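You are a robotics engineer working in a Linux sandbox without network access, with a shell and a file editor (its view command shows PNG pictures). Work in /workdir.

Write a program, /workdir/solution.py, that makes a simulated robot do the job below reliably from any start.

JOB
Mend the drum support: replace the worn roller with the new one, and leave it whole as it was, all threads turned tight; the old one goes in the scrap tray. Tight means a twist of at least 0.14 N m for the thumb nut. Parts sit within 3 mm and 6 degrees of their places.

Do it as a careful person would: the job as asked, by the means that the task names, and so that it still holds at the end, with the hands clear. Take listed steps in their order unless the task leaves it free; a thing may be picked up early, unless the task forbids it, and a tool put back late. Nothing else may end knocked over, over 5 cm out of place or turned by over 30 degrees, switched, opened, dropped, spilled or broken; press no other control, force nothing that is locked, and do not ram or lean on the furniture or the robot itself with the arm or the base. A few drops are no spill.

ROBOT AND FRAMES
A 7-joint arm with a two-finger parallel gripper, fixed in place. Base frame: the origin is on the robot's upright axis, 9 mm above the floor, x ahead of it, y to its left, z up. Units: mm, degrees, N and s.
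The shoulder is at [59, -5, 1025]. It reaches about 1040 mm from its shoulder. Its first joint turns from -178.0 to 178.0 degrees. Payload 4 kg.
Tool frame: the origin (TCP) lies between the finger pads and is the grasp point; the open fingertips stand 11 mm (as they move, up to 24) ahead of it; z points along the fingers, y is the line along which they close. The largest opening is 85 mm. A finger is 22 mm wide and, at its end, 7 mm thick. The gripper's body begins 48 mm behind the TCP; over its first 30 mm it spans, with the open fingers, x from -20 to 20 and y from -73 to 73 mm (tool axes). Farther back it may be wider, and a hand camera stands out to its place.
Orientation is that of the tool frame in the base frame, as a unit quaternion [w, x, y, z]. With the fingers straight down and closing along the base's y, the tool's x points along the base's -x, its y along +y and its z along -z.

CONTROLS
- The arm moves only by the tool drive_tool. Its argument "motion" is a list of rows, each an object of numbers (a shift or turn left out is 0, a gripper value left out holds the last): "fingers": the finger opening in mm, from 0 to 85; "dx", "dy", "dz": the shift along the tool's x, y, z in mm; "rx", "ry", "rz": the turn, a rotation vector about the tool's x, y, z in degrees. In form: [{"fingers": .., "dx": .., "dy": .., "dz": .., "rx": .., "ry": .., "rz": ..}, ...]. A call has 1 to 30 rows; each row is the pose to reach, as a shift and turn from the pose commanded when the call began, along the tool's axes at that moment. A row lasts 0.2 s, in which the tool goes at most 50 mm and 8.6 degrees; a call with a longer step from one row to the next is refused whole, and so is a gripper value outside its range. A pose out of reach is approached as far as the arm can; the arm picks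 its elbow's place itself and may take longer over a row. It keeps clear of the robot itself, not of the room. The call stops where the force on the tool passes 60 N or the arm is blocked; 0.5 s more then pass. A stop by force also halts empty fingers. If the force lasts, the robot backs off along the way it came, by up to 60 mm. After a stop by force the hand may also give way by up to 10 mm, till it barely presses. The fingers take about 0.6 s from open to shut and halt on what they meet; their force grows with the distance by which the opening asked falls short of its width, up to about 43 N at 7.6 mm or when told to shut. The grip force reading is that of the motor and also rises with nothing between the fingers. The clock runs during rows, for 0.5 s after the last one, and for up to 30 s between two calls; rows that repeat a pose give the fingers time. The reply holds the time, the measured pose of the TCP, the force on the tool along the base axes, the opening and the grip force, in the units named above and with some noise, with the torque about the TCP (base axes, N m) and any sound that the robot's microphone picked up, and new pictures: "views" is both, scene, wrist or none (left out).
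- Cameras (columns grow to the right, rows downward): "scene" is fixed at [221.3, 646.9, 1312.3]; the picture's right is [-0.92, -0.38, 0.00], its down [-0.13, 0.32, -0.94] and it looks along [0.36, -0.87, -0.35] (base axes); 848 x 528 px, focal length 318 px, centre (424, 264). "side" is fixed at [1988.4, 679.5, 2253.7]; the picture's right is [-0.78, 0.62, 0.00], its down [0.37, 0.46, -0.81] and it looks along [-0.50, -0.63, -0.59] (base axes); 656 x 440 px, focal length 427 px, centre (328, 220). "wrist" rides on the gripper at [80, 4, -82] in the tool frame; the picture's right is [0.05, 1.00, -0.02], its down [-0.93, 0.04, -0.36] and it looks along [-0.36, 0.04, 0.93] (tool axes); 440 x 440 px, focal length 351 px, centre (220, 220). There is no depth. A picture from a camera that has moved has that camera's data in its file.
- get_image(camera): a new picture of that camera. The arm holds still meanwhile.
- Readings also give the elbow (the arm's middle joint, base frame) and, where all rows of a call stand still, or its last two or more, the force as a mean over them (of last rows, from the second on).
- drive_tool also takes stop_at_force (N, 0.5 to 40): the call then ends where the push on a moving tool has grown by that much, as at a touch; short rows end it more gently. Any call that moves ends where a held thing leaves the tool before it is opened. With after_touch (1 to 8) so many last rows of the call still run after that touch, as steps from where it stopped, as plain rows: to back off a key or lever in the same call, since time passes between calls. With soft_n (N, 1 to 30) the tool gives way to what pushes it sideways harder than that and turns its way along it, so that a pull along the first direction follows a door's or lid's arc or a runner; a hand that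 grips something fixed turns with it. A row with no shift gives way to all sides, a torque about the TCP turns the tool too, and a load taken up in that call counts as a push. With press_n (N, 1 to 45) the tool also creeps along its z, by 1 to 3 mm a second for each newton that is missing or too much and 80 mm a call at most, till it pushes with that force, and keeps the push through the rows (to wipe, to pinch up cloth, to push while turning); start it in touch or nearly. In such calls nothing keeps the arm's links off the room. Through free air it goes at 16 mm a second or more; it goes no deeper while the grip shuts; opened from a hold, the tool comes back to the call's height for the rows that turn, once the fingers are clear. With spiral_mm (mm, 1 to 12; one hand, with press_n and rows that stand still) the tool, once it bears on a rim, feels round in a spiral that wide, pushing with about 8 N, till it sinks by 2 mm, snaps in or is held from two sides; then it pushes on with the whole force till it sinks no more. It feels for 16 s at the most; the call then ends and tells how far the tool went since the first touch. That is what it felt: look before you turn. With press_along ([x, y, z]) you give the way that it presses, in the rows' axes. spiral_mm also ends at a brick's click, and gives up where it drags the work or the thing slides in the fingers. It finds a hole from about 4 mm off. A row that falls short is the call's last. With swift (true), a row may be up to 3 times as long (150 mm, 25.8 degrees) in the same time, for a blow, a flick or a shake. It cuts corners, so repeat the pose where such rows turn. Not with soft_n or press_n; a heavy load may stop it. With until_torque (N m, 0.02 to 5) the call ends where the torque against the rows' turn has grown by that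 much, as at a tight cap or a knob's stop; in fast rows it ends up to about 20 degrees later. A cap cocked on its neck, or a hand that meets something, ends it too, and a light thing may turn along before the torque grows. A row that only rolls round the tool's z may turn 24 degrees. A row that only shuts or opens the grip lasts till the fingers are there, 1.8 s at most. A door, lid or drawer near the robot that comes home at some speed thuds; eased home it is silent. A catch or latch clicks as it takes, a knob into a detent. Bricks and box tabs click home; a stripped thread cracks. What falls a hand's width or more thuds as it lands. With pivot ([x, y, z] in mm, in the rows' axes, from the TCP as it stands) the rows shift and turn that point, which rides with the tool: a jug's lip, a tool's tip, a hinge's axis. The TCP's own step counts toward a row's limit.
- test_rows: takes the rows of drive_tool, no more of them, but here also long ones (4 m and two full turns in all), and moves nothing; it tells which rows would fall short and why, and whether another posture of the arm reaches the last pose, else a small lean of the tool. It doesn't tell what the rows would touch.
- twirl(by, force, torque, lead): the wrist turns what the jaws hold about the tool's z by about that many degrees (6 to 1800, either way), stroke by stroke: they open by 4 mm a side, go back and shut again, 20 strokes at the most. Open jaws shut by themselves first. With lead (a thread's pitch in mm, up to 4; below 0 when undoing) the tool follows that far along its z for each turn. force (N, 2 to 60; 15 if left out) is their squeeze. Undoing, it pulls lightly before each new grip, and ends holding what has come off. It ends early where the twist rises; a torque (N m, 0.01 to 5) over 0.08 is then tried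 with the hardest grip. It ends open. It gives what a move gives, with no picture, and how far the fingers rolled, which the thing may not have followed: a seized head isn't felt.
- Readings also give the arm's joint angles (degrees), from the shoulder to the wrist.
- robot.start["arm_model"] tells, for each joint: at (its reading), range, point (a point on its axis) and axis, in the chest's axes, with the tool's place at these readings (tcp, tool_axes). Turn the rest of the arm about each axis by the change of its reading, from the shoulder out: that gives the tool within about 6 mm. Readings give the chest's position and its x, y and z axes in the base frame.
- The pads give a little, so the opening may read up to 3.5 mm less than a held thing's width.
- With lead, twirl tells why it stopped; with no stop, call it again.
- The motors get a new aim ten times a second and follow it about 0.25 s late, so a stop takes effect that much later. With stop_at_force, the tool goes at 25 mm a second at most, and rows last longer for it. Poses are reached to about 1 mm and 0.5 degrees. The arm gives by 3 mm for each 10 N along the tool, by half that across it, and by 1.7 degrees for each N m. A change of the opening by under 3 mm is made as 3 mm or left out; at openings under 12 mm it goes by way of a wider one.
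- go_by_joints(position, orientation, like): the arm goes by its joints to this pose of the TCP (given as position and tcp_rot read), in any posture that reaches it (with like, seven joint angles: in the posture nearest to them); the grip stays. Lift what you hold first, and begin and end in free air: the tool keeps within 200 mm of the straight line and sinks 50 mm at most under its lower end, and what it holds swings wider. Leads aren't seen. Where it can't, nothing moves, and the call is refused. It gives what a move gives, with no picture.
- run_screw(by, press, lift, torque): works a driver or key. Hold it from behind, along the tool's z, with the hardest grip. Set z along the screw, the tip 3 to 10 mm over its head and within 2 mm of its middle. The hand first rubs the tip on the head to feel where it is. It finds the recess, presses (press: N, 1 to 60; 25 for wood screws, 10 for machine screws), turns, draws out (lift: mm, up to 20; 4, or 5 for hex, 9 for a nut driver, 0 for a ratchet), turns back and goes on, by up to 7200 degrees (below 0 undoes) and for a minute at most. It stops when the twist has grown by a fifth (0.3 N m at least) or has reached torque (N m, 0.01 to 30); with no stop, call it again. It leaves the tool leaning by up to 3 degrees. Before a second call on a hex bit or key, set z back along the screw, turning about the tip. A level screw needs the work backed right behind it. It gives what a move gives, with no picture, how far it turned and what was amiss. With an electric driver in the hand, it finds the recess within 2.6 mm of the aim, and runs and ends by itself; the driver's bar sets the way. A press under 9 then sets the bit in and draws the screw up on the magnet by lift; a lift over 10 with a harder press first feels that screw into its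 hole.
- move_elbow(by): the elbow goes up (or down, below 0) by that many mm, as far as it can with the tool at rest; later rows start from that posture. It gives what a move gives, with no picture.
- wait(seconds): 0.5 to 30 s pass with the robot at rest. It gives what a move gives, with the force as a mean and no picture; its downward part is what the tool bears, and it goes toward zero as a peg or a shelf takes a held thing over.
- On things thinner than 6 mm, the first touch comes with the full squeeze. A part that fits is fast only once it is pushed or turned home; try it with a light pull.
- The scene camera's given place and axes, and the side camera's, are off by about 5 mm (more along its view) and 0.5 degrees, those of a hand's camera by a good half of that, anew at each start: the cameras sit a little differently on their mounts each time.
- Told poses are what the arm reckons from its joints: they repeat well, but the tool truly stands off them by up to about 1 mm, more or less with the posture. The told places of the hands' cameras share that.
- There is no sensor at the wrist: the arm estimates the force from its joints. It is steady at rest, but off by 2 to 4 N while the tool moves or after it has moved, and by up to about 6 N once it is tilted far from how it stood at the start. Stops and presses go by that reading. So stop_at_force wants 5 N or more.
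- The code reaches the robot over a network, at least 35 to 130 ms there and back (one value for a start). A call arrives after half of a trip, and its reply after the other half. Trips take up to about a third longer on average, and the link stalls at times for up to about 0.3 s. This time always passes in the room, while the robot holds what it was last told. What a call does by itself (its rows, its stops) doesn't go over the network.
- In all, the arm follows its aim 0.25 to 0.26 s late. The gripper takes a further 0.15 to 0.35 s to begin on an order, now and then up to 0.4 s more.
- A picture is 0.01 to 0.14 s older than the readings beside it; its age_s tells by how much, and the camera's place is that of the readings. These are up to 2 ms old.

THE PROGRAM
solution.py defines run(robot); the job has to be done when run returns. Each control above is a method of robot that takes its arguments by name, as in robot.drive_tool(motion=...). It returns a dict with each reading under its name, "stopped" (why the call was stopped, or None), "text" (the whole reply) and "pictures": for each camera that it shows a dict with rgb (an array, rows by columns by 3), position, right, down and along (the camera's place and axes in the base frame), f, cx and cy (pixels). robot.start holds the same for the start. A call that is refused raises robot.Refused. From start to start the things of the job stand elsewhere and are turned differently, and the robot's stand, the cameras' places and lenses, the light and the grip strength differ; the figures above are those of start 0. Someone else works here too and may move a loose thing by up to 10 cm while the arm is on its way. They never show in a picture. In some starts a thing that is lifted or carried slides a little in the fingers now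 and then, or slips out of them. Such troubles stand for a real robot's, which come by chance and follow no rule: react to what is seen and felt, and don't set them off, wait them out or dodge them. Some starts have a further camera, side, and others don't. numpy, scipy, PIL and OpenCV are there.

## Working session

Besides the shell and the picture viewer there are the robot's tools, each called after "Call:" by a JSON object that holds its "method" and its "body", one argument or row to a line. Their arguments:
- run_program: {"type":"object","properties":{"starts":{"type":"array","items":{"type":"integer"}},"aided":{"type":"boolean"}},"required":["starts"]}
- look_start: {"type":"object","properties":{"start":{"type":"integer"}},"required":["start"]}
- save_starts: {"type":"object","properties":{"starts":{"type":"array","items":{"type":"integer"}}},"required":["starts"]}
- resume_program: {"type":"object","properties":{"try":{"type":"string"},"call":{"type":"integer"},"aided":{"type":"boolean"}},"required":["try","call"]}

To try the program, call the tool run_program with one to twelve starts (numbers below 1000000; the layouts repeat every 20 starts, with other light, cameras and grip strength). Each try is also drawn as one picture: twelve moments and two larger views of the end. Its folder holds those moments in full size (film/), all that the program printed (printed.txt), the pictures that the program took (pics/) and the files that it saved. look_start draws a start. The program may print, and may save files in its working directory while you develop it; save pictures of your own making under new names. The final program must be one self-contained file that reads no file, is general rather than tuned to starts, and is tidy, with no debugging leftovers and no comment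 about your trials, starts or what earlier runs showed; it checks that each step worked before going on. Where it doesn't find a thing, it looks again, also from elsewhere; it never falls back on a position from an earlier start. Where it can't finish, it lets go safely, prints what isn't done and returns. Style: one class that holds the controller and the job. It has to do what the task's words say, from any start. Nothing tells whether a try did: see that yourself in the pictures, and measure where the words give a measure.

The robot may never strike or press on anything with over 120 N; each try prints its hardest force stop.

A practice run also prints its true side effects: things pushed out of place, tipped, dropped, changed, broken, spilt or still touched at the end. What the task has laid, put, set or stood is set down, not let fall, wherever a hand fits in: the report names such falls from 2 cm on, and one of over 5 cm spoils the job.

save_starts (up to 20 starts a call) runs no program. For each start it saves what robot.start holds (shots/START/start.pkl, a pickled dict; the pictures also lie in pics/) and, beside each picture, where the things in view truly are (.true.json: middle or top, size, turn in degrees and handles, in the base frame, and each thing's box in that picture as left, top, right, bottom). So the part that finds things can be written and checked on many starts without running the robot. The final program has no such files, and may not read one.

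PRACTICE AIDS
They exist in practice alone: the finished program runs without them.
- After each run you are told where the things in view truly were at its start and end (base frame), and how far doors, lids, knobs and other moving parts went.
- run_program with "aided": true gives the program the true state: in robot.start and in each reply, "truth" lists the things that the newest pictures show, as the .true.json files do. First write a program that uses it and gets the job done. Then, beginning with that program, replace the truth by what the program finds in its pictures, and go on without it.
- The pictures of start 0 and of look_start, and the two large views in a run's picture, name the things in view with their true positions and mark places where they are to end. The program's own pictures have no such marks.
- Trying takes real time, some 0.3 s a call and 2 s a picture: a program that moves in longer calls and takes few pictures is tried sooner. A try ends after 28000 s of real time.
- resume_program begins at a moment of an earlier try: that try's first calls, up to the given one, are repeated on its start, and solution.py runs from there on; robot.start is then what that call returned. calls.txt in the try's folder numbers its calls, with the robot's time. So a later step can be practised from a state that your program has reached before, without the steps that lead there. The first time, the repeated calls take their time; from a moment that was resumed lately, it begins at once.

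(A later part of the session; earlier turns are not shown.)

Call:
{"method": "run_program", "body": {
  "starts": [20,21,22,24,25,26,27,28,29,30,31,32],
  "aided": true
}}

```text
start 20: the program ran to its end; ended at 21 s after 13 calls; force stops 0; side effects: none; picture: runs/007_start20/film.png
truly, at the start (base frame, mm): roller bracket middle [528.0, 172.0, 772.0], turned -56.0 degrees; new roller middle [678.0, 144.0, 745.0], turned -113.0 degrees; spacer middle [489.0, 230.0, 782.0], turned -56.0 degrees; new roller middle [567.0, 115.0, 763.0], turned -56.0 degrees; spacer middle [567.0, 115.0, 782.0], turned -56.0 degrees; keeper bar middle [528.0, 172.0, 799.0], turned -56.0 degrees; thumb nut middle [489.0, 230.0, 803.0], turned -56.0 degrees; thumb nut middle [567.0, 115.0, 804.0], turned -168.0 degrees; worn roller middle [489.0, 230.0, 763.0], turned -56.0 degrees; scrap top [731.0, -9.0, 738.0], turned -47.0 degrees
truly, at the end (base frame, mm): roller bracket middle [528.0, 172.0, 772.0], turned -56.0 degrees; new roller middle [678.0, 144.0, 745.0], turned -113.0 degrees; spacer middle [489.0, 230.0, 782.0], turned -56.0 degrees; new roller middle [567.0, 115.0, 763.0], turned -56.0 degrees; keeper bar middle [528.0, 172.0, 799.0], turned -56.0 degrees; thumb nut middle [489.0, 230.0, 803.0], turned -56.0 degrees; thumb nut middle [567.0, 115.0, 804.0], turned -168.0 degrees; worn roller middle [489.0, 230.0, 763.0], turned -56.0 degrees; scrap top [731.0, -9.0, 738.0], turned -47.0 degrees; dryer roller parts board middle [565.0, 190.0, 730.0], turned -52.0 degrees; scrap tray middle [731.0, -9.0, 748.0], turned -47.0 degrees; drum support leaflet middle [762.0, 377.0, 858.0], turned -49.0 degrees
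refused row 1 steps farther than a row can; nothing moved
 t 6.5 [559.5, -6.7, 1109.3] yaw -0.8 lean [0.  0.1] F [-0.5, 0.2, -0.2] Tz 0.02 w 85.2 g 0.1 j1,7 -29.4 -23.8 
 t 8.7 [488.2, 274.3, 1109.8] yaw 29.3 lean [ 0.  -0.1] F [-0.1, 0.6, 0.3] Tz -0.06 w 85.2 g 0.1 j1,7 5.0 -27.8 
 t 10.5 [528.3, 171.8, 959.8] yaw 34.1 lean [-0.   0.1] F [-1.4, 0.0, -0.6] Tz 0.07 w 85.2 g 0.0 j1,7 -14.3 -20.3 
 t 11.7 [527.6, 172.2, 869.6] yaw 34.1 lean [0. 0.] F [0.4, -0.3, -0.6] Tz 0.05 w 85.2 g 0.0 j1,7 -13.3 -25.4 
refused row 1 steps farther than a row can; nothing moved
 t 14.9 [519.4, 184.6, 869.8] yaw 123.8 lean [0. 0.] F [-0.2, -0.1, -0.8] Tz -0.1 w 85.2 g 0.1 j1,7 -15.5 53.5 
 t 16.3 [527.4, 171.9, 959.9] yaw 123.8 lean [0.1 0.1] F [-0.5, 1.3, -1.3] Tz 0.03 w 85.2 g 0.0 j1,7 -16.8 59.9 
 t 19.2 [527.8, 171.9, 960.1] yaw -56.3 lean [0.2 0.1] F [0.8, 0.7, 0.8] Tz -0.09 w 85.2 g 0.1 j1,7 47.6 -54.6 
 t 20.6 [536.0, 159.1, 869.9] yaw -56.1 lean [ 0. -0.] F [-0.7, -0.1, -0.2] Tz -0.05 w 85.2 g 0.1 j1,7 43.4 -49.0

start 21: the program ran to its end; ended at 21 s after 13 calls; force stops 0; side effects: none; picture: runs/007_start21/film.png
truly, at the start (base frame, mm): roller bracket middle [404.0, -317.0, 771.0], turned -88.0 degrees; new roller middle [450.0, -24.0, 745.0], turned -166.0 degrees; spacer middle [401.0, -249.0, 781.0], turned -88.0 degrees; new roller middle [407.0, -384.0, 762.0], turned -88.0 degrees; spacer middle [407.0, -384.0, 781.0], turned -88.0 degrees; keeper bar middle [404.0, -317.0, 797.0], turned -88.0 degrees; thumb nut middle [401.0, -249.0, 804.0], turned 24.0 degrees; thumb nut middle [407.0, -384.0, 801.0], turned -88.0 degrees; worn roller middle [401.0, -249.0, 762.0], turned -88.0 degrees; scrap top [461.0, -540.0, 738.0], turned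 -47.0 degrees
truly, at the end (base frame, mm): roller bracket middle [404.0, -317.0, 771.0], turned -88.0 degrees; new roller middle [450.0, -24.0, 745.0], turned -166.0 degrees; spacer middle [401.0, -249.0, 781.0], turned -88.0 degrees; new roller middle [407.0, -384.0, 762.0], turned -88.0 degrees; keeper bar middle [404.0, -317.0, 797.0], turned -88.0 degrees; thumb nut middle [401.0, -249.0, 804.0], turned 24.0 degrees; thumb nut middle [407.0, -384.0, 801.0], turned -88.0 degrees; worn roller middle [401.0, -249.0, 762.0], turned -88.0 degrees; scrap top [461.0, -540.0, 738.0], turned -47.0 degrees; dryer roller parts board middle [447.0, -294.0, 730.0], turned -89.0 degrees; scrap tray middle [461.0, -540.0, 748.0], turned -47.0 degrees; drum support leaflet middle [716.0, -296.0, 859.0], turned -97.0 degrees
refused row 1 steps farther than a row can; nothing moved
 t 6.1 [363.9, -425.9, 1109.8] yaw -49.5 lean [-0.1  0. ] F [0.6, 0.9, 0.0] Tz 0.0 w 85.1 g 0.0 j1,7 -78.7 -16.6 
 t 8.4 [527.9, -186.4, 1109.7] yaw -19.5 lean [ 0. -0.] F [-1.0, -0.4, -0.1] Tz -0.02 w 85.1 g 0.0 j1,7 -50.0 -22.0 
 t 10.5 [403.5, -317.3, 957.8] yaw 1.8 lean [0.1 0.1] F [-1.0, 2.1, 0.2] Tz -0.17 w 85.1 g 0.0 j1,7 -81.6 6.6 
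 t 11.7 [403.4, -316.4, 868.1] yaw 1.8 lean [-0.   0.1] F [-0.2, 1.7, -0.5] Tz 0.04 w 85.1 g 0.0 j1,7 -79.9 0.9 
refused row 1 steps farther than a row can; nothing moved
 t 14.8 [403.1, -301.7, 867.9] yaw 91.9 lean [ 0.1 -0.1] F [-0.8, 2.4, 0.4] Tz 0.02 w 85.1 g 0.0 j1,7 -82.3 79.5 
 t 16.2 [403.9, -316.6, 958.3] yaw 91.9 lean [0.2 0.1] F [0.1, 0.2, -1.9] Tz -0.23 w 85.1 g 0.1 j1,7 -83.1 86.4 
 t 19.2 [404.1, -317.0, 957.9] yaw -88.1 lean [0.2 0.2] F [1.2, 1.0, -1.0] Tz 0.0 w 85.1 g 0.1 j1,7 -16.7 -26.7 
 t 20.6 [404.3, -332.3, 868.3] yaw -87.9 lean [0.1 0.1] F [-0.3, 1.8, 0.2] Tz -0.1 w 85.1 g 0.1 j1,7 -21.2 -21.0

start 22: the program ran to its end; ended at 21 s after 13 calls; force stops 0; side effects: none; picture: runs/007_start22/film.png
truly, at the start (base frame, mm): roller bracket middle [617.0, 173.0, 789.0], turned -36.0 degrees; new roller middle [404.0, 448.0, 763.0], turned 60.0 degrees; spacer middle [563.0, 212.0, 798.0], turned -36.0 degrees; new roller middle [671.0, 135.0, 780.0], turned -36.0 degrees; keeper bar middle [617.0, 173.0, 814.0], turned -36.0 degrees; thumb nut middle [563.0, 212.0, 820.0], turned 69.0 degrees; thumb nut middle [671.0, 135.0, 820.0], turned 158.0 degrees; worn roller middle [563.0, 212.0, 780.0], turned -36.0 degrees; scrap top [808.0, 73.0, 757.0], turned -105.0 degrees
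truly, at the end (base frame, mm): roller bracket middle [617.0, 173.0, 789.0], turned -36.0 degrees; new roller middle [404.0, 448.0, 763.0], turned 60.0 degrees; spacer middle [563.0, 212.0, 798.0], turned -36.0 degrees; new roller middle [671.0, 135.0, 780.0], turned -36.0 degrees; keeper bar middle [617.0, 173.0, 814.0], turned -36.0 degrees; thumb nut middle [563.0, 212.0, 820.0], turned 69.0 degrees; thumb nut middle [671.0, 135.0, 820.0], turned 158.0 degrees; worn roller middle [563.0, 212.0, 780.0], turned -36.0 degrees; scrap top [808.0, 73.0, 757.0], turned -105.0 degrees; dryer roller parts board middle [623.0, 218.0, 748.0], turned -46.0 degrees; scrap tray middle [808.0, 73.0, 766.0], turned -105.0 degrees; drum support leaflet middle [779.0, 408.0, 877.0], turned -46.0 degrees; detergent drawer leaflet middle [651.0, 355.0, 557.0], turned -46.0 degrees
refused row 1 steps farther than a row can; nothing moved
 t 6.3 [557.8, 50.5, 1109.8] yaw 5.3 lean [-0.1  0.1] F [-0.1, 0.2, -0.6] Tz -0.04 w 85.2 g 0.1 j1,7 37.7 24.6 
 t 8.6 [457.5, 323.2, 1109.8] yaw 35.2 lean [ 0.  -0.1] F [-1.2, -2.2, -1.1] Tz -0.04 w 85.2 g 0.2 j1,7 68.1 18.7 
 t 10.6 [617.1, 172.1, 973.2] yaw 54.3 lean [ 0.2 -0. ] F [-1.5, 0.7, -0.3] Tz 0.03 w 85.2 g 0.0 j1,7 40.4 59.6 
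 t 11.8 [616.9, 172.9, 884.0] yaw 54.1 lean [ 0.1 -0.1] F [-1.3, -1.8, 0.4] Tz -0.11 w 85.2 g 0.1 j1,7 41.8 63.7 
refused row 1 steps farther than a row can; nothing moved
 t 14.6 [604.7, 181.9, 883.8] yaw 143.9 lean [ 0.2 -0.2] F [-0.4, -1.2, 0.2] Tz 0.02 w 85.2 g 0.0 j1,7 10.5 117.1 
 t 16.0 [617.1, 172.4, 974.2] yaw 143.9 lean [ 0.2 -0.2] F [-1.4, -0.1, 0.4] Tz -0.11 w 85.2 g 0.1 j1,7 9.5 119.7 
 t 19.5 [617.5, 173.4, 974.2] yaw -36.0 lean [0.1 0.2] F [-0.2, -0.3, -0.2] Tz -0.01 w 85.2 g 0.1 j1,7 42.9 -27.1 
 t 20.9 [628.7, 163.6, 884.3] yaw -36.0 lean [-0.1  0.1] F [1.0, 0.7, 0.3] Tz -0.06 w 85.2 g 0.3 j1,7 42.1 -22.4

start 24: the program ran to its end; ended at 22 s after 13 calls; force stops 0; side effects: none; picture: runs/007_start24/film.png
truly, at the start (base frame, mm): roller bracket middle [527.0, 234.0, 785.0], turned -46.0 degrees; new roller middle [356.0, 345.0, 758.0], turned -96.0 degrees; spacer middle [478.0, 284.0, 795.0], turned -46.0 degrees; new roller middle [575.0, 184.0, 776.0], turned -46.0 degrees; spacer middle [575.0, 184.0, 795.0], turned -46.0 degrees; keeper bar middle [527.0, 234.0, 812.0], turned -46.0 degrees; thumb nut middle [478.0, 284.0, 817.0], turned 61.0 degrees; thumb nut middle [575.0, 184.0, 817.0], turned -46.0 degrees; worn roller middle [478.0, 284.0, 776.0], turned -46.0 degrees; scrap top [774.0, 85.0, 751.0], turned 159.0 degrees; dryer roller parts board middle [585.0, 232.0, 743.0], turned -40.0 degrees; drum support leaflet middle [736.0, 437.0, 872.0], turned -44.0 degrees
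truly, at the end (base frame, mm): roller bracket middle [527.0, 234.0, 785.0], turned -46.0 degrees; new roller middle [356.0, 345.0, 758.0], turned -96.0 degrees; spacer middle [478.0, 284.0, 795.0], turned -46.0 degrees; new roller middle [575.0, 184.0, 776.0], turned -46.0 degrees; spacer middle [575.0, 184.0, 795.0], turned -46.0 degrees; keeper bar middle [527.0, 234.0, 812.0], turned -46.0 degrees; thumb nut middle [478.0, 284.0, 817.0], turned 61.0 degrees; thumb nut middle [575.0, 184.0, 817.0], turned -46.0 degrees; worn roller middle [478.0, 284.0, 776.0], turned -46.0 degrees; scrap top [774.0, 85.0, 751.0], turned 159.0 degrees; dryer roller parts board middle [585.0, 232.0, 743.0], turned -40.0 degrees; drum support leaflet middle [736.0, 437.0, 872.0], turned -44.0 degrees; scrap tray middle [774.0, 85.0, 761.0], turned 159.0 degrees; detergent drawer leaflet middle [613.0, 388.0, 552.0], turned -43.0 degrees
refused row 1 steps farther than a row can; nothing moved
 t 7.0 [556.7, 61.6, 1110.3] yaw 6.3 lean [0. 0.] F [-0.9, 1.8, -0.3] Tz -0.11 w 85.2 g 0.0 j1,7 38.6 23.5 
 t 9.3 [450.9, 332.0, 1110.0] yaw 36.4 lean [-0.  -0.4] F [0.1, 0.8, -0.3] Tz 0.07 w 85.2 g 0.0 j1,7 68.5 17.9 
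 t 11.1 [527.3, 233.9, 973.1] yaw 44.0 lean [-0.2 -0.1] F [0.5, 0.9, -0.8] Tz -0.07 w 85.2 g 0.0 j1,7 56.2 43.1 
 t 12.3 [526.6, 234.4, 882.6] yaw 44.0 lean [-0.2 -0.2] F [-0.8, 1.8, -1.1] Tz -0.1 w 85.2 g 0.1 j1,7 56.1 48.0 
refused row 1 steps farther than a row can; nothing moved
 t 15.4 [516.6, 244.6, 883.0] yaw 134.1 lean [-0.3  0.1] F [0.3, 0.5, -0.4] Tz 0.03 w 85.2 g 0.0 j1,7 18.8 97.5 
 t 16.8 [526.4, 234.6, 973.3] yaw 133.9 lean [-0.3  0.1] F [0.8, 1.1, -0.8] Tz -0.02 w 85.2 g 0.1 j1,7 16.9 100.3 
 t 20.3 [526.9, 234.5, 973.1] yaw -45.8 lean [ 0.1 -0. ] F [-0.2, 0.8, 0.2] Tz -0.01 w 85.2 g 0.1 j1,7 62.4 -37.7 
 t 21.8 [536.8, 223.3, 882.3] yaw -45.6 lean [ 0.2 -0.2] F [1.2, 1.0, 0.1] Tz 0.11 w 85.2 g 0.0 j1,7 60.1 -31.8

start 25: the program ran to its end; ended at 21 s after 13 calls; force stops 0; side effects: none; picture: runs/007_start25/film.png
truly, at the start (base frame, mm): roller bracket middle [480.0, -133.0, 781.0], turned -85.0 degrees; new roller middle [545.0, 42.0, 754.0], turned -168.0 degrees; spacer middle [474.0, -64.0, 791.0], turned -85.0 degrees; new roller middle [486.0, -201.0, 772.0], turned -85.0 degrees; spacer middle [486.0, -201.0, 791.0], turned -85.0 degrees; keeper bar middle [480.0, -133.0, 807.0], turned -85.0 degrees; thumb nut middle [474.0, -64.0, 812.0], turned -85.0 degrees; thumb nut middle [486.0, -201.0, 812.0], turned -85.0 degrees; worn roller middle [474.0, -64.0, 772.0], turned -85.0 degrees; scrap top [517.0, -341.0, 747.0], turned -2.0 degrees; dryer roller parts board middle [488.0, -200.0, 739.0], turned -87.0 degrees; drum support leaflet middle [761.0, -158.0, 868.0], turned -84.0 degrees; scrap tray middle [517.0, -341.0, 756.0], turned -2.0 degrees
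truly, at the end (base frame, mm): roller bracket middle [480.0, -133.0, 781.0], turned -85.0 degrees; new roller middle [545.0, 42.0, 754.0], turned -168.0 degrees; spacer middle [474.0, -64.0, 791.0], turned -85.0 degrees; new roller middle [486.0, -201.0, 772.0], turned -85.0 degrees; spacer middle [486.0, -201.0, 791.0], turned -85.0 degrees; keeper bar middle [480.0, -133.0, 807.0], turned -85.0 degrees; thumb nut middle [474.0, -64.0, 812.0], turned -85.0 degrees; thumb nut middle [486.0, -201.0, 812.0], turned -85.0 degrees; worn roller middle [474.0, -64.0, 772.0], turned -85.0 degrees; scrap top [517.0, -341.0, 747.0], turned -2.0 degrees; dryer roller parts board middle [488.0, -200.0, 739.0], turned -87.0 degrees; scrap tray middle [517.0, -341.0, 756.0], turned -2.0 degrees; drum support leaflet middle [761.0, -158.0, 868.0], turned -84.0 degrees
refused row 1 steps farther than a row can; nothing moved
 t 7.1 [467.2, -308.6, 1109.9] yaw -33.4 lean [0.2 0.2] F [-0.6, 0.9, -0.1] Tz -0.15 w 85.2 g 0.0 j1,7 -9.2 25.3 
 t 9.4 [558.6, -33.4, 1109.5] yaw -3.6 lean [ 0.1 -0.1] F [-0.9, -0.4, 0.2] Tz 0.0 w 85.2 g 0.0 j1,7 24.5 20.1 
 t 11.2 [479.3, -133.3, 967.8] yaw 4.8 lean [-0.   0.3] F [0.0, 0.9, -1.6] Tz 0.05 w 85.2 g 0.0 j1,7 18.1 46.7 
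 t 12.4 [479.2, -132.9, 878.5] yaw 4.8 lean [0. 0.] F [-0.3, -0.9, -0.5] Tz 0.02 w 85.2 g 0.1 j1,7 14.9 52.9 
refused row 1 steps farther than a row can; nothing moved
 t 15.2 [478.6, -117.9, 878.2] yaw 94.8 lean [0.3 0. ] F [-0.4, -0.3, -0.2] Tz 0.05 w 85.2 g 0.0 j1,7 -29.6 98.9 
 t 16.6 [479.6, -133.3, 968.6] yaw 94.9 lean [0.2 0.1] F [-0.5, -1.7, 1.2] Tz 0.0 w 85.2 g 0.1 j1,7 -33.0 104.0 
 t 19.9 [479.9, -132.7, 967.8] yaw -84.9 lean [-0.1 -0.2] F [0.0, 0.6, -1.1] Tz 0.01 w 85.2 g 0.1 j1,7 30.0 -21.7 
 t 21.2 [481.0, -148.2, 878.0] yaw -84.8 lean [-0.2 -0.3] F [0.2, -0.2, -0.6] Tz 0.03 w 85.2 g 0.1 j1,7 25.3 -14.9

start 26: the program ran to its end; ended at 19 s after 13 calls; force stops 0; side effects: none; picture: runs/007_start26/film.png
truly, at the start (base frame, mm): roller bracket middle [472.0, 406.0, 774.0], turned -51.0 degrees; new roller middle [320.0, 533.0, 749.0], turned 142.0 degrees; new roller middle [513.0, 355.0, 766.0], turned -51.0 degrees; spacer middle [513.0, 355.0, 783.0], turned -51.0 degrees; keeper bar middle [472.0, 406.0, 800.0], turned -51.0 degrees; thumb nut middle [430.0, 458.0, 806.0], turned 145.0 degrees; thumb nut middle [513.0, 355.0, 806.0], turned 149.0 degrees; worn roller middle [430.0, 458.0, 766.0], turned -51.0 degrees; scrap top [676.0, 175.0, 742.0], turned -164.0 degrees; dryer roller parts board middle [502.0, 346.0, 734.0], turned -46.0 degrees; scrap tray middle [676.0, 175.0, 752.0], turned -164.0 degrees
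truly, at the end (base frame, mm): roller bracket middle [472.0, 406.0, 774.0], turned -51.0 degrees; new roller middle [320.0, 533.0, 749.0], turned 142.0 degrees; new roller middle [513.0, 355.0, 766.0], turned -51.0 degrees; keeper bar middle [472.0, 406.0, 800.0], turned -51.0 degrees; thumb nut middle [430.0, 458.0, 806.0], turned 145.0 degrees; thumb nut middle [513.0, 355.0, 806.0], turned 149.0 degrees; worn roller middle [430.0, 458.0, 766.0], turned -51.0 degrees; scrap top [676.0, 175.0, 742.0], turned -164.0 degrees; dryer roller parts board middle [502.0, 346.0, 734.0], turned -46.0 degrees; drum support leaflet middle [695.0, 512.0, 862.0], turned -45.0 degrees; scrap tray middle [676.0, 175.0, 752.0], turned -164.0 degrees
refused row 1 steps farther than a row can; nothing moved
 t 5.5 [542.4, 140.0, 1109.5] yaw 14.7 lean [-0.1  0.1] F [-1.4, 1.0, 1.5] Tz 0.06 w 85.1 g 0.1 j1,7 41.9 16.5 
 t 7.8 [398.9, 392.9, 1109.9] yaw 44.6 lean [ 0.  -0.1] F [-0.8, 2.7, 1.1] Tz 0.1 w 85.1 g 0.0 j1,7 70.3 10.4 
 t 9.4 [472.3, 405.6, 959.7] yaw 38.8 lean [0.1 0. ] F [-1.2, 0.8, 1.0] Tz 0.12 w 85.1 g 0.0 j1,7 64.4 13.1 
 t 10.6 [471.3, 406.0, 870.5] yaw 38.9 lean [0.2 0.1] F [0.1, 2.4, -0.8] Tz 0.03 w 85.1 g 0.1 j1,7 64.8 16.3 
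refused row 1 steps farther than a row can; nothing moved
 t 13.4 [462.4, 417.9, 870.1] yaw 128.8 lean [0.3 0. ] F [-1.7, -0.2, 1.6] Tz 0.1 w 85.1 g 0.1 j1,7 32.6 67.9 
 t 14.8 [471.5, 406.5, 960.4] yaw 128.9 lean [-0.  -0.1] F [-1.3, 1.5, 0.4] Tz 0.13 w 85.1 g 0.1 j1,7 31.3 71.9 
 t 18.1 [471.9, 406.2, 959.9] yaw -50.9 lean [0.  0.1] F [-2.7, 1.3, 0.2] Tz 0.05 w 85.1 g 0.1 j1,7 71.8 -67.6 
 t 19.4 [481.1, 394.2, 869.9] yaw -50.9 lean [ 0. -0.] F [-1.2, 1.9, -0.5] Tz 0.05 w 85.1 g 0.0 j1,7 71.3 -61.9

start 27: the program ran to its end; ended at 22 s after 13 calls; force stops 0; side effects: none; picture: runs/007_start27/film.png
truly, at the start (base frame, mm): roller bracket middle [546.0, 117.0, 787.0], turned -42.0 degrees; new roller middle [486.0, 367.0, 760.0], turned 31.0 degrees; new roller middle [598.0, 70.0, 778.0], turned -42.0 degrees; keeper bar middle [546.0, 117.0, 814.0], turned -42.0 degrees; thumb nut middle [494.0, 164.0, 820.0], turned 15.0 degrees; thumb nut middle [598.0, 70.0, 819.0], turned 55.0 degrees; worn roller middle [494.0, 164.0, 778.0], turned -42.0 degrees; scrap top [783.0, -18.0, 754.0], turned 117.0 degrees
truly, at the end (base frame, mm): roller bracket middle [546.0, 117.0, 787.0], turned -42.0 degrees; new roller middle [486.0, 367.0, 760.0], turned 31.0 degrees; new roller middle [598.0, 70.0, 778.0], turned -42.0 degrees; keeper bar middle [546.0, 117.0, 814.0], turned -42.0 degrees; thumb nut middle [494.0, 164.0, 820.0], turned 15.0 degrees; thumb nut middle [598.0, 70.0, 819.0], turned 55.0 degrees; worn roller middle [494.0, 164.0, 778.0], turned -42.0 degrees; scrap top [783.0, -18.0, 754.0], turned 117.0 degrees; dryer roller parts board middle [600.0, 150.0, 745.0], turned -44.0 degrees; scrap tray middle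 [783.0, -18.0, 764.0], turned 117.0 degrees; drum support leaflet middle [814.0, 345.0, 874.0], turned -54.0 degrees; detergent drawer leaflet middle [649.0, 292.0, 554.0], turned -49.0 degrees
refused row 1 steps farther than a row can; nothing moved
 t 7.1 [560.4, -12.9, 1109.9] yaw -1.6 lean [ 0.2 -0.1] F [-0.4, -1.0, -1.1] Tz 0.12 w 85.3 g 0.2 j1,7 -29.7 -23.3 
 t 9.3 [492.2, 269.0, 1109.9] yaw 28.8 lean [-0.1 -0.3] F [0.2, 1.5, -0.1] Tz 0.18 w 85.3 g 0.1 j1,7 4.6 -27.4 
 t 11.2 [546.1, 116.3, 974.6] yaw 48.0 lean [0.1 0. ] F [0.1, 0.0, -0.5] Tz 0.15 w 85.3 g 0.1 j1,7 -21.6 -0.9 
 t 12.6 [546.3, 116.9, 884.8] yaw 47.9 lean [0. 0.] F [-0.1, 0.3, -0.9] Tz 0.0 w 85.3 g 0.1 j1,7 -21.1 -5.7 
refused row 1 steps farther than a row can; nothing moved
 t 15.8 [535.3, 126.3, 885.1] yaw 137.7 lean [0.  0.1] F [-0.4, 0.8, 0.2] Tz 0.13 w 85.3 g 0.0 j1,7 -23.2 72.7 
 t 17.2 [546.2, 116.8, 974.9] yaw 137.7 lean [0.  0.1] F [-0.9, -1.0, -1.2] Tz 0.0 w 85.3 g 0.0 j1,7 -23.0 79.2 
 t 20.2 [545.9, 116.8, 974.4] yaw -42.2 lean [0.3 0. ] F [-0.6, 0.2, -1.0] Tz 0.09 w 85.3 g 0.0 j1,7 37.8 -37.5 
 t 21.6 [557.3, 106.8, 884.9] yaw -42.2 lean [ 0.2 -0.2] F [0.3, 0.7, -0.9] Tz -0.02 w 85.3 g 0.0 j1,7 34.2 -33.1

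start 28: the program ran to its end; ended at 22 s after 13 calls; force stops 0; side effects: none; picture: runs/007_start28/film.png
truly, at the start (base frame, mm): roller bracket middle [516.0, 260.0, 789.0], turned -42.0 degrees; new roller middle [379.0, 473.0, 763.0], turned 18.0 degrees; spacer middle [466.0, 304.0, 798.0], turned -42.0 degrees; new roller middle [566.0, 215.0, 780.0], turned -42.0 degrees; keeper bar middle [516.0, 260.0, 814.0], turned -42.0 degrees; thumb nut middle [466.0, 304.0, 819.0], turned -42.0 degrees; thumb nut middle [566.0, 215.0, 819.0], turned -42.0 degrees; worn roller middle [466.0, 304.0, 780.0], turned -42.0 degrees; scrap top [729.0, 165.0, 756.0], turned 102.0 degrees; dryer roller parts board middle [591.0, 232.0, 748.0], turned -44.0 degrees
truly, at the end (base frame, mm): roller bracket middle [516.0, 260.0, 789.0], turned -42.0 degrees; new roller middle [379.0, 473.0, 763.0], turned 18.0 degrees; spacer middle [466.0, 304.0, 798.0], turned -42.0 degrees; new roller middle [566.0, 215.0, 780.0], turned -42.0 degrees; keeper bar middle [516.0, 260.0, 814.0], turned -42.0 degrees; thumb nut middle [466.0, 304.0, 819.0], turned -42.0 degrees; thumb nut middle [566.0, 215.0, 819.0], turned -42.0 degrees; worn roller middle [466.0, 304.0, 780.0], turned -42.0 degrees; scrap top [729.0, 165.0, 756.0], turned 102.0 degrees; dryer roller parts board middle [591.0, 232.0, 748.0], turned -44.0 degrees; scrap tray middle [729.0, 165.0, 766.0], turned 102.0 degrees; drum support leaflet middle [782.0, 431.0, 877.0], turned -52.0 degrees
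refused row 1 steps farther than a row can; nothing moved
 t 6.5 [546.2, 123.0, 1110.1] yaw 12.7 lean [-0.1  0.2] F [-0.4, -0.1, 0.7] Tz -0.04 w 85.1 g 0.0 j1,7 46.2 24.0 
 t 8.8 [410.9, 380.0, 1110.3] yaw 42.7 lean [ 0.1 -0.2] F [0.2, -0.6, 0.2] Tz -0.06 w 85.1 g 0.1 j1,7 75.3 17.8 
 t 10.8 [516.0, 259.3, 975.0] yaw 48.0 lean [-0.3  0.1] F [0.1, -0.9, -1.0] Tz 0.1 w 85.1 g 0.0 j1,7 60.4 46.1 
 t 12.2 [516.6, 259.2, 885.2] yaw 48.0 lean [-0.3  0.1] F [-0.4, -0.6, 0.1] Tz -0.04 w 85.1 g 0.0 j1,7 59.6 50.3 
refused row 1 steps farther than a row can; nothing moved
 t 15.3 [504.9, 269.6, 885.0] yaw 137.9 lean [ 0.1 -0. ] F [-0.4, -0.8, 0.6] Tz -0.09 w 85.1 g 0.0 j1,7 23.7 99.6 
 t 16.7 [516.0, 259.3, 975.9] yaw 137.8 lean [0.  0.1] F [0.0, -0.3, 0.4] Tz 0.06 w 85.1 g 0.1 j1,7 21.6 102.3 
 t 20.1 [516.4, 259.5, 975.1] yaw -41.9 lean [-0.1 -0.2] F [0.3, -0.2, -0.4] Tz 0.11 w 85.1 g 0.1 j1,7 65.7 -35.1 
 t 21.5 [527.0, 249.8, 884.9] yaw -41.8 lean [-0.2 -0.2] F [0.6, -0.9, 0.8] Tz -0.19 w 85.1 g 0.1 j1,7 63.8 -29.5

start 29: the program ran to its end; ended at 21 s after 13 calls; force stops 0; side effects: none; picture: runs/007_start29/film.png
truly, at the start (base frame, mm): roller bracket middle [583.0, 252.0, 770.0], turned -63.0 degrees; new roller middle [406.0, 493.0, 744.0], turned -169.0 degrees; new roller middle [612.0, 193.0, 761.0], turned -63.0 degrees; keeper bar middle [583.0, 252.0, 795.0], turned -63.0 degrees; thumb nut middle [553.0, 311.0, 800.0], turned 173.0 degrees; thumb nut middle [612.0, 193.0, 800.0], turned 74.0 degrees; worn roller middle [553.0, 311.0, 761.0], turned -63.0 degrees; scrap top [715.0, 110.0, 738.0], turned 136.0 degrees; scrap tray middle [715.0, 110.0, 749.0], turned 136.0 degrees
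truly, at the end (base frame, mm): roller bracket middle [583.0, 252.0, 770.0], turned -63.0 degrees; new roller middle [406.0, 493.0, 744.0], turned -169.0 degrees; new roller middle [612.0, 193.0, 761.0], turned -63.0 degrees; keeper bar middle [583.0, 252.0, 795.0], turned -63.0 degrees; thumb nut middle [553.0, 311.0, 800.0], turned 173.0 degrees; thumb nut middle [612.0, 193.0, 800.0], turned 74.0 degrees; worn roller middle [553.0, 311.0, 761.0], turned -63.0 degrees; scrap top [715.0, 110.0, 738.0], turned 136.0 degrees; dryer roller parts board middle [538.0, 273.0, 730.0], turned -50.0 degrees; scrap tray middle [715.0, 110.0, 749.0], turned 136.0 degrees; drum support leaflet middle [763.0, 425.0, 858.0], turned -48.0 degrees
refused row 1 steps farther than a row can; nothing moved
 t 6.4 [552.9, 85.2, 1109.9] yaw 8.8 lean [-0.1 -0.4] F [-1.2, 0.1, -0.3] Tz 0.03 w 85.1 g 0.0 j1,7 -16.8 -22.4 
 t 8.7 [435.8, 350.6, 1110.7] yaw 38.8 lean [0.1 0. ] F [0.1, -0.4, 1.4] Tz 0.04 w 85.1 g 0.1 j1,7 17.4 -26.1 
 t 10.8 [582.5, 251.8, 955.3] yaw 27.0 lean [-0.1 -0.1] F [-1.5, 0.4, 0.3] Tz 0.05 w 85.1 g 0.0 j1,7 3.0 -23.2 
 t 12.1 [582.8, 252.1, 865.2] yaw 27.1 lean [-0.1 -0.1] F [-0.6, 0.3, 0.2] Tz 0.02 w 85.1 g 0.0 j1,7 2.1 -27.0 
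refused row 1 steps farther than a row can; nothing moved
 t 15.3 [576.0, 265.0, 866.0] yaw 117.0 lean [ 0.3 -0. ] F [-1.0, 0.0, 0.8] Tz -0.01 w 85.1 g 0.0 j1,7 -0.7 54.3 
 t 16.7 [582.6, 251.7, 955.5] yaw 117.0 lean [0.2 0. ] F [-0.6, 0.3, -2.0] Tz -0.02 w 85.1 g 0.1 j1,7 -0.8 59.8 
 t 19.8 [583.1, 252.7, 955.2] yaw -63.2 lean [-0.1 -0.1] F [-1.4, 1.9, 0.6] Tz 0.1 w 85.1 g 0.0 j1,7 50.4 -64.3 
 t 21.2 [589.9, 238.6, 865.6] yaw -63.1 lean [-0.1 -0.1] F [-1.1, 0.7, 0.2] Tz 0.05 w 85.1 g 0.1 j1,7 49.4 -58.9

start 30: the program ran to its end; ended at 22 s after 13 calls; force stops 0; side effects: none; picture: runs/007_start30/film.png
truly, at the start (base frame, mm): roller bracket middle [243.0, 513.0, 772.0], turned 6.0 degrees; new roller middle [37.0, 586.0, 746.0], turned -7.0 degrees; spacer middle [176.0, 506.0, 782.0], turned 6.0 degrees; new roller middle [310.0, 520.0, 764.0], turned 6.0 degrees; keeper bar middle [243.0, 513.0, 798.0], turned 6.0 degrees; thumb nut middle [176.0, 506.0, 804.0], turned 83.0 degrees; thumb nut middle [310.0, 520.0, 804.0], turned 44.0 degrees; worn roller middle [176.0, 506.0, 764.0], turned 6.0 degrees; scrap top [468.0, 528.0, 740.0], turned 153.0 degrees; dryer roller parts board middle [219.0, 501.0, 731.0], turned 1.0 degrees
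truly, at the end (base frame, mm): roller bracket middle [243.0, 513.0, 772.0], turned 6.0 degrees; new roller middle [37.0, 586.0, 746.0], turned -7.0 degrees; spacer middle [176.0, 506.0, 782.0], turned 6.0 degrees; new roller middle [310.0, 520.0, 764.0], turned 6.0 degrees; keeper bar middle [243.0, 513.0, 798.0], turned 6.0 degrees; thumb nut middle [176.0, 506.0, 804.0], turned 83.0 degrees; thumb nut middle [310.0, 520.0, 804.0], turned 44.0 degrees; worn roller middle [176.0, 506.0, 764.0], turned 6.0 degrees; scrap top [468.0, 528.0, 740.0], turned 153.0 degrees; dryer roller parts board middle [219.0, 501.0, 731.0], turned 1.0 degrees; scrap tray middle [468.0, 528.0, 750.0], turned 153.0 degrees; drum support leaflet middle [165.0, 764.0, 860.0], turned -5.0 degrees
refused row 1 steps farther than a row can; nothing moved
 t 7.1 [370.3, 418.5, 1110.6] yaw 48.7 lean [0.2 0.2] F [-0.3, -1.4, -0.2] Tz 0.01 w 85.1 g 0.1 j1,7 58.5 -1.2 {'stops so far': 1}
 t 10.0 [112.5, 548.6, 1108.7] yaw 78.6 lean [ 0.1 -0.1] F [0.1, 0.1, -0.4] Tz 0.03 w 85.1 g 0.0 j1,7 84.3 -6.1 {'stops so far': 1}
 t 11.9 [243.2, 512.2, 958.1] yaw 96.1 lean [-0.2 -0. ] F [0.2, -0.7, 0.2] Tz 0.09 w 85.1 g 0.1 j1,7 68.9 24.9 {'stops so far': 1}
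 t 13.1 [243.3, 512.2, 867.9] yaw 96.1 lean [-0.1 -0.1] F [-0.5, 0.1, 1.3] Tz 0.1 w 85.1 g 0.2 j1,7 68.6 24.3 {'stops so far': 1}
refused row 1 steps farther than a row can; nothing moved
 t 16.4 [227.6, 511.1, 868.9] yaw -174.0 lean [0.2 0.2] F [-0.2, 0.1, -0.6] Tz 0.16 w 85.1 g 0.2 j1,7 40.6 75.7 {'stops so far': 1}
 t 17.9 [242.6, 512.3, 959.0] yaw -174.0 lean [0.1 0.2] F [-0.1, 0.3, -0.2] Tz 0.11 w 85.1 g 0.0 j1,7 40.1 82.1 {'stops so far': 1}
 t 20.9 [242.0, 512.5, 958.3] yaw 6.1 lean [0.3 0.2] F [0.4, 0.6, -0.4] Tz 0.02 w 85.1 g 0.0 j1,7 100.9 -35.3 {'stops so far': 1}
 t 22.2 [257.2, 513.7, 868.1] yaw 5.8 lean [0.1 0. ] F [0.0, 0.7, 1.1] Tz 0.11 w 85.1 g 0.1 j1,7 98.3 -30.5 {'stops so far': 1}

start 31: the program ran to its end; ended at 21 s after 13 calls; force stops 0; side effects: none; picture: runs/007_start31/film.png
truly, at the start (base frame, mm): roller bracket middle [487.0, 302.0, 771.0], turned -58.0 degrees; new roller middle [367.0, 459.0, 745.0], turned -4.0 degrees; spacer middle [451.0, 360.0, 781.0], turned -58.0 degrees; new roller middle [524.0, 245.0, 762.0], turned -58.0 degrees; spacer middle [524.0, 245.0, 781.0], turned -58.0 degrees; keeper bar middle [487.0, 302.0, 797.0], turned -58.0 degrees; thumb nut middle [451.0, 360.0, 801.0], turned -58.0 degrees; thumb nut middle [524.0, 245.0, 803.0], turned 37.0 degrees; worn roller middle [451.0, 360.0, 762.0], turned -58.0 degrees; scrap top [656.0, 75.0, 738.0], turned 124.0 degrees; dryer roller parts board middle [485.0, 262.0, 730.0], turned -47.0 degrees; drum support leaflet middle [683.0, 462.0, 858.0], turned -49.0 degrees; scrap tray middle [656.0, 75.0, 747.0], turned 124.0 degrees
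truly, at the end (base frame, mm): roller bracket middle [487.0, 302.0, 771.0], turned -58.0 degrees; new roller middle [367.0, 459.0, 745.0], turned -4.0 degrees; spacer middle [451.0, 360.0, 781.0], turned -58.0 degrees; new roller middle [524.0, 245.0, 762.0], turned -58.0 degrees; spacer middle [524.0, 245.0, 781.0], turned -58.0 degrees; keeper bar middle [487.0, 302.0, 797.0], turned -58.0 degrees; thumb nut middle [451.0, 360.0, 801.0], turned -58.0 degrees; thumb nut middle [524.0, 245.0, 803.0], turned 37.0 degrees; worn roller middle [451.0, 360.0, 762.0], turned -58.0 degrees; scrap top [656.0, 75.0, 738.0], turned 124.0 degrees; dryer roller parts board middle [485.0, 262.0, 730.0], turned -47.0 degrees; drum support leaflet middle [683.0, 462.0, 858.0], turned -49.0 degrees; scrap tray middle [656.0, 75.0, 747.0], turned 124.0 degrees
refused row 1 steps farther than a row can; nothing moved
 t 6.5 [556.4, 63.3, 1109.7] yaw 6.7 lean [0.1 0. ] F [-3.7, 1.7, -0.5] Tz -0.02 w 85.0 g 0.0 j1,7 30.9 14.9 
 t 8.9 [449.2, 333.7, 1110.5] yaw 36.7 lean [0.1 0.1] F [-1.8, 3.5, -0.3] Tz -0.06 w 85.0 g 0.1 j1,7 57.7 7.7 
 t 10.5 [486.6, 301.7, 958.1] yaw 32.2 lean [0.1 0. ] F [-0.1, 2.1, 0.4] Tz -0.04 w 85.0 g 0.0 j1,7 55.5 13.4 
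 t 11.9 [486.7, 302.0, 867.8] yaw 32.2 lean [0.1 0. ] F [-2.4, 1.7, -1.2] Tz -0.14 w 85.0 g 0.0 j1,7 53.9 16.0 
refused row 1 steps farther than a row can; nothing moved
 t 14.9 [478.8, 314.7, 868.7] yaw 121.8 lean [0.  0.3] F [0.1, 0.5, 0.7] Tz -0.13 w 85.0 g 0.0 j1,7 16.6 63.7 
 t 16.3 [487.1, 302.4, 958.6] yaw 121.8 lean [0.  0.3] F [-3.5, 2.9, -1.0] Tz -0.14 w 85.0 g 0.1 j1,7 14.1 68.8 
 t 19.5 [487.0, 302.1, 957.9] yaw -58.2 lean [0.2 0. ] F [-3.5, 2.2, 0.2] Tz 0.01 w 85.0 g 0.0 j1,7 72.6 -53.5 
 t 20.9 [495.1, 288.7, 867.8] yaw -58.0 lean [0.1 0.2] F [-2.6, 1.8, 0.4] Tz -0.02 w 85.0 g 0.0 j1,7 70.8 -47.3

start 32: the program ran to its end; ended at 23 s after 13 calls; force stops 0; side effects: none; picture: runs/007_start32/film.png
truly, at the start (base frame, mm): roller bracket middle [584.0, 338.0, 787.0], turned -35.0 degrees; new roller middle [375.0, 367.0, 760.0], turned -139.0 degrees; spacer middle [527.0, 377.0, 797.0], turned -35.0 degrees; new roller middle [640.0, 298.0, 778.0], turned -35.0 degrees; keeper bar middle [584.0, 338.0, 814.0], turned -35.0 degrees; thumb nut middle [527.0, 377.0, 818.0], turned 59.0 degrees; thumb nut middle [640.0, 298.0, 820.0], turned 93.0 degrees; worn roller middle [527.0, 377.0, 778.0], turned -35.0 degrees; scrap top [743.0, 179.0, 754.0], turned -30.0 degrees
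truly, at the end (base frame, mm): roller bracket middle [584.0, 338.0, 787.0], turned -35.0 degrees; new roller middle [375.0, 367.0, 760.0], turned -139.0 degrees; spacer middle [527.0, 377.0, 797.0], turned -35.0 degrees; new roller middle [640.0, 298.0, 778.0], turned -35.0 degrees; keeper bar middle [584.0, 338.0, 814.0], turned -35.0 degrees; thumb nut middle [527.0, 377.0, 818.0], turned 59.0 degrees; thumb nut middle [640.0, 298.0, 820.0], turned 93.0 degrees; worn roller middle [527.0, 377.0, 778.0], turned -35.0 degrees; scrap top [743.0, 179.0, 754.0], turned -30.0 degrees; dryer roller parts board middle [594.0, 254.0, 745.0], turned -43.0 degrees; drum support leaflet middle [780.0, 485.0, 874.0], turned -33.0 degrees; scrap tray middle [743.0, 179.0, 764.0], turned -30.0 degrees
refused row 1 steps farther than a row can; nothing moved
 t 8.0 [544.6, 130.7, 1109.9] yaw 13.4 lean [-0.1  0.1] F [0.4, 1.2, 0.2] Tz 0.09 w 85.2 g 0.1 j1,7 37.2 13.1 
 t 10.1 [406.0, 386.0, 1109.7] yaw 43.5 lean [ 0.  -0.4] F [-1.4, 1.1, -0.2] Tz 0.12 w 85.2 g 0.0 j1,7 64.0 6.1 
 t 12.3 [584.2, 337.5, 975.1] yaw 55.1 lean [-0.1 -0.1] F [-0.2, 0.3, -0.3] Tz 0.08 w 85.2 g 0.0 j1,7 42.7 32.3 
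 t 13.5 [583.9, 337.7, 884.8] yaw 55.1 lean [-0.1 -0.1] F [0.2, 0.5, 0.8] Tz 0.08 w 85.2 g 0.0 j1,7 44.4 35.1 
refused row 1 steps farther than a row can; nothing moved
 t 16.4 [571.5, 346.2, 885.0] yaw 144.8 lean [ 0.2 -0.1] F [-0.6, 1.3, 0.6] Tz 0.0 w 85.2 g 0.0 j1,7 18.2 92.6 
 t 17.8 [583.5, 337.6, 975.5] yaw 144.8 lean [0.1 0.1] F [0.5, 0.4, -0.6] Tz 0.01 w 85.2 g 0.0 j1,7 19.4 97.8 
 t 21.3 [584.0, 337.7, 974.9] yaw -35.0 lean [0.2 0.2] F [0.5, 1.5, -1.4] Tz 0.17 w 85.2 g 0.0 j1,7 50.7 -48.9 
 t 22.7 [596.2, 329.5, 884.7] yaw -34.8 lean [0.2 0.2] F [-0.4, 0.8, -0.2] Tz 0.03 w 85.2 g 0.0 j1,7 51.0 -44.2
```

```bash
cd /workdir; ls runs; cat runs/*start30/printed.txt | cut -c1-200
```

```text
002_start3
003_start3
004_start3
005_start3
006_start3
007_start20
007_start21
007_start22
007_start24
007_start25
007_start26
007_start27
007_start28
007_start29
007_start30
007_start31
007_start32
refused row 1 steps farther than a row can; nothing moved
 t 7.1 [370.3, 418.5, 1110.6] yaw 48.7 lean [0.2 0.2] F [-0.3, -1.4, -0.2] Tz 0.01 w 85.1 g 0.1 j1,7 58.5 -1.2 {'stops so far': 1}
 t 10.0 [112.5, 548.6, 1108.7] yaw 78.6 lean [ 0.1 -0.1] F [0.1, 0.1, -0.4] Tz 0.03 w 85.1 g 0.0 j1,7 84.3 -6.1 {'stops so far': 1}
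 t 11.9 [243.2, 512.2, 958.1] yaw 96.1 lean [-0.2 -0. ] F [0.2, -0.7, 0.2] Tz 0.09 w 85.1 g 0.1 j1,7 68.9 24.9 {'stops so far': 1}
 t 13.1 [243.3, 512.2, 867.9] yaw 96.1 lean [-0.1 -0.1] F [-0.5, 0.1, 1.3] Tz 0.1 w 85.1 g 0.2 j1,7 68.6 24.3 {'stops so far': 1}
refused row 1 steps farther than a row can; nothing moved
 t 16.4 [227.6, 511.1, 868.9] yaw -174.0 lean [0.2 0.2] F [-0.2, 0.1, -0.6] Tz 0.16 w 85.1 g 0.2 j1,7 40.6 75.7 {'stops so far': 1}
 t 17.9 [242.6, 512.3, 959.0] yaw -174.0 lean [0.1 0.2] F [-0.1, 0.3, -0.2] Tz 0.11 w 85.1 g 0.0 j1,7 40.1 82.1 {'stops so far': 1}
 t 20.9 [242.0, 512.5, 958.3] yaw 6.1 lean [0.3 0.2] F [0.4, 0.6, -0.4] Tz 0.02 w 85.1 g 0.0 j1,7 100.9 -35.3 {'stops so far': 1}
 t 22.2 [257.2, 513.7, 868.1] yaw 5.8 lean [0.1 0. ] F [0.0, 0.7, 1.1] Tz 0.11 w 85.1 g 0.1 j1,7 98.3 -30.5 {'stops so far': 1}
```

```bash
cd /workdir && cat runs/007_start30/calls.txt | tr '\n' ';'; for s in 20 21 22 24 25 26 27 28 29 30 31 32; do cp runs/007_start$s/log.pkl data/cal_$s.pkl; done; python3 - <<'EOF'
import pickle, numpy as np
from PIL import Image
l=pickle.load(open('data/cal_30.pkl','rb')); print(l[1]['text'])
S=[20,21,22,24,25,26,27,28,29,30,31,32]
W=Image.new('RGB',(330*6,330*4))
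for i,s in enumerate(S):
    l=pickle.load(open(f'data/cal_{s}.pkl','rb'))
    for j,k in enumerate((2,4)):
        W.paste(Image.fromarray(l[k]['pictures']['wrist']['rgb']).resize((330,330),Image.LANCZOS),(((i%3)*2+j)*330,(i//3)*330))
W.save('pics/a.png')
EOF
```

```text
1 1.2 s drive_tool;2 4.2 s drive_tool;3 7.1 s drive_tool;4 10.0 s drive_tool;5 11.9 s drive_tool;6 13.1 s drive_tool;7 15.5 s drive_tool;8 16.4 s drive_tool;9 17.9 s drive_tool;10 20.9 s drive_tool;11 22.2 s drive_tool;clock: 7.1
position: [370.3, 418.5, 1110.6]
tcp_rot: [-0.001, 0.911, 0.412, 0.002]
wrist_force: [-0.3, -1.4, -0.2]
wrist_torque: [0.2, -0.23, 0.01]
gripper_width: 85.1
grasp_force: 0.1
joint angles: [58.5, 29.4, 10.5, 55.5, -5.2, 95.2, -1.2]
elbow: [173.1, 174.1, 1390.9]
joints allow a turn about the tool's z of: [190.0, -190.0]
chest position: [0.0, 0.0, 1024.8]
chest axes: [[1.0, 0.0, 0.0], [0.0, 1.0, 0.0], [0.0, 0.0, 1.0]]
stops so far: 1
```

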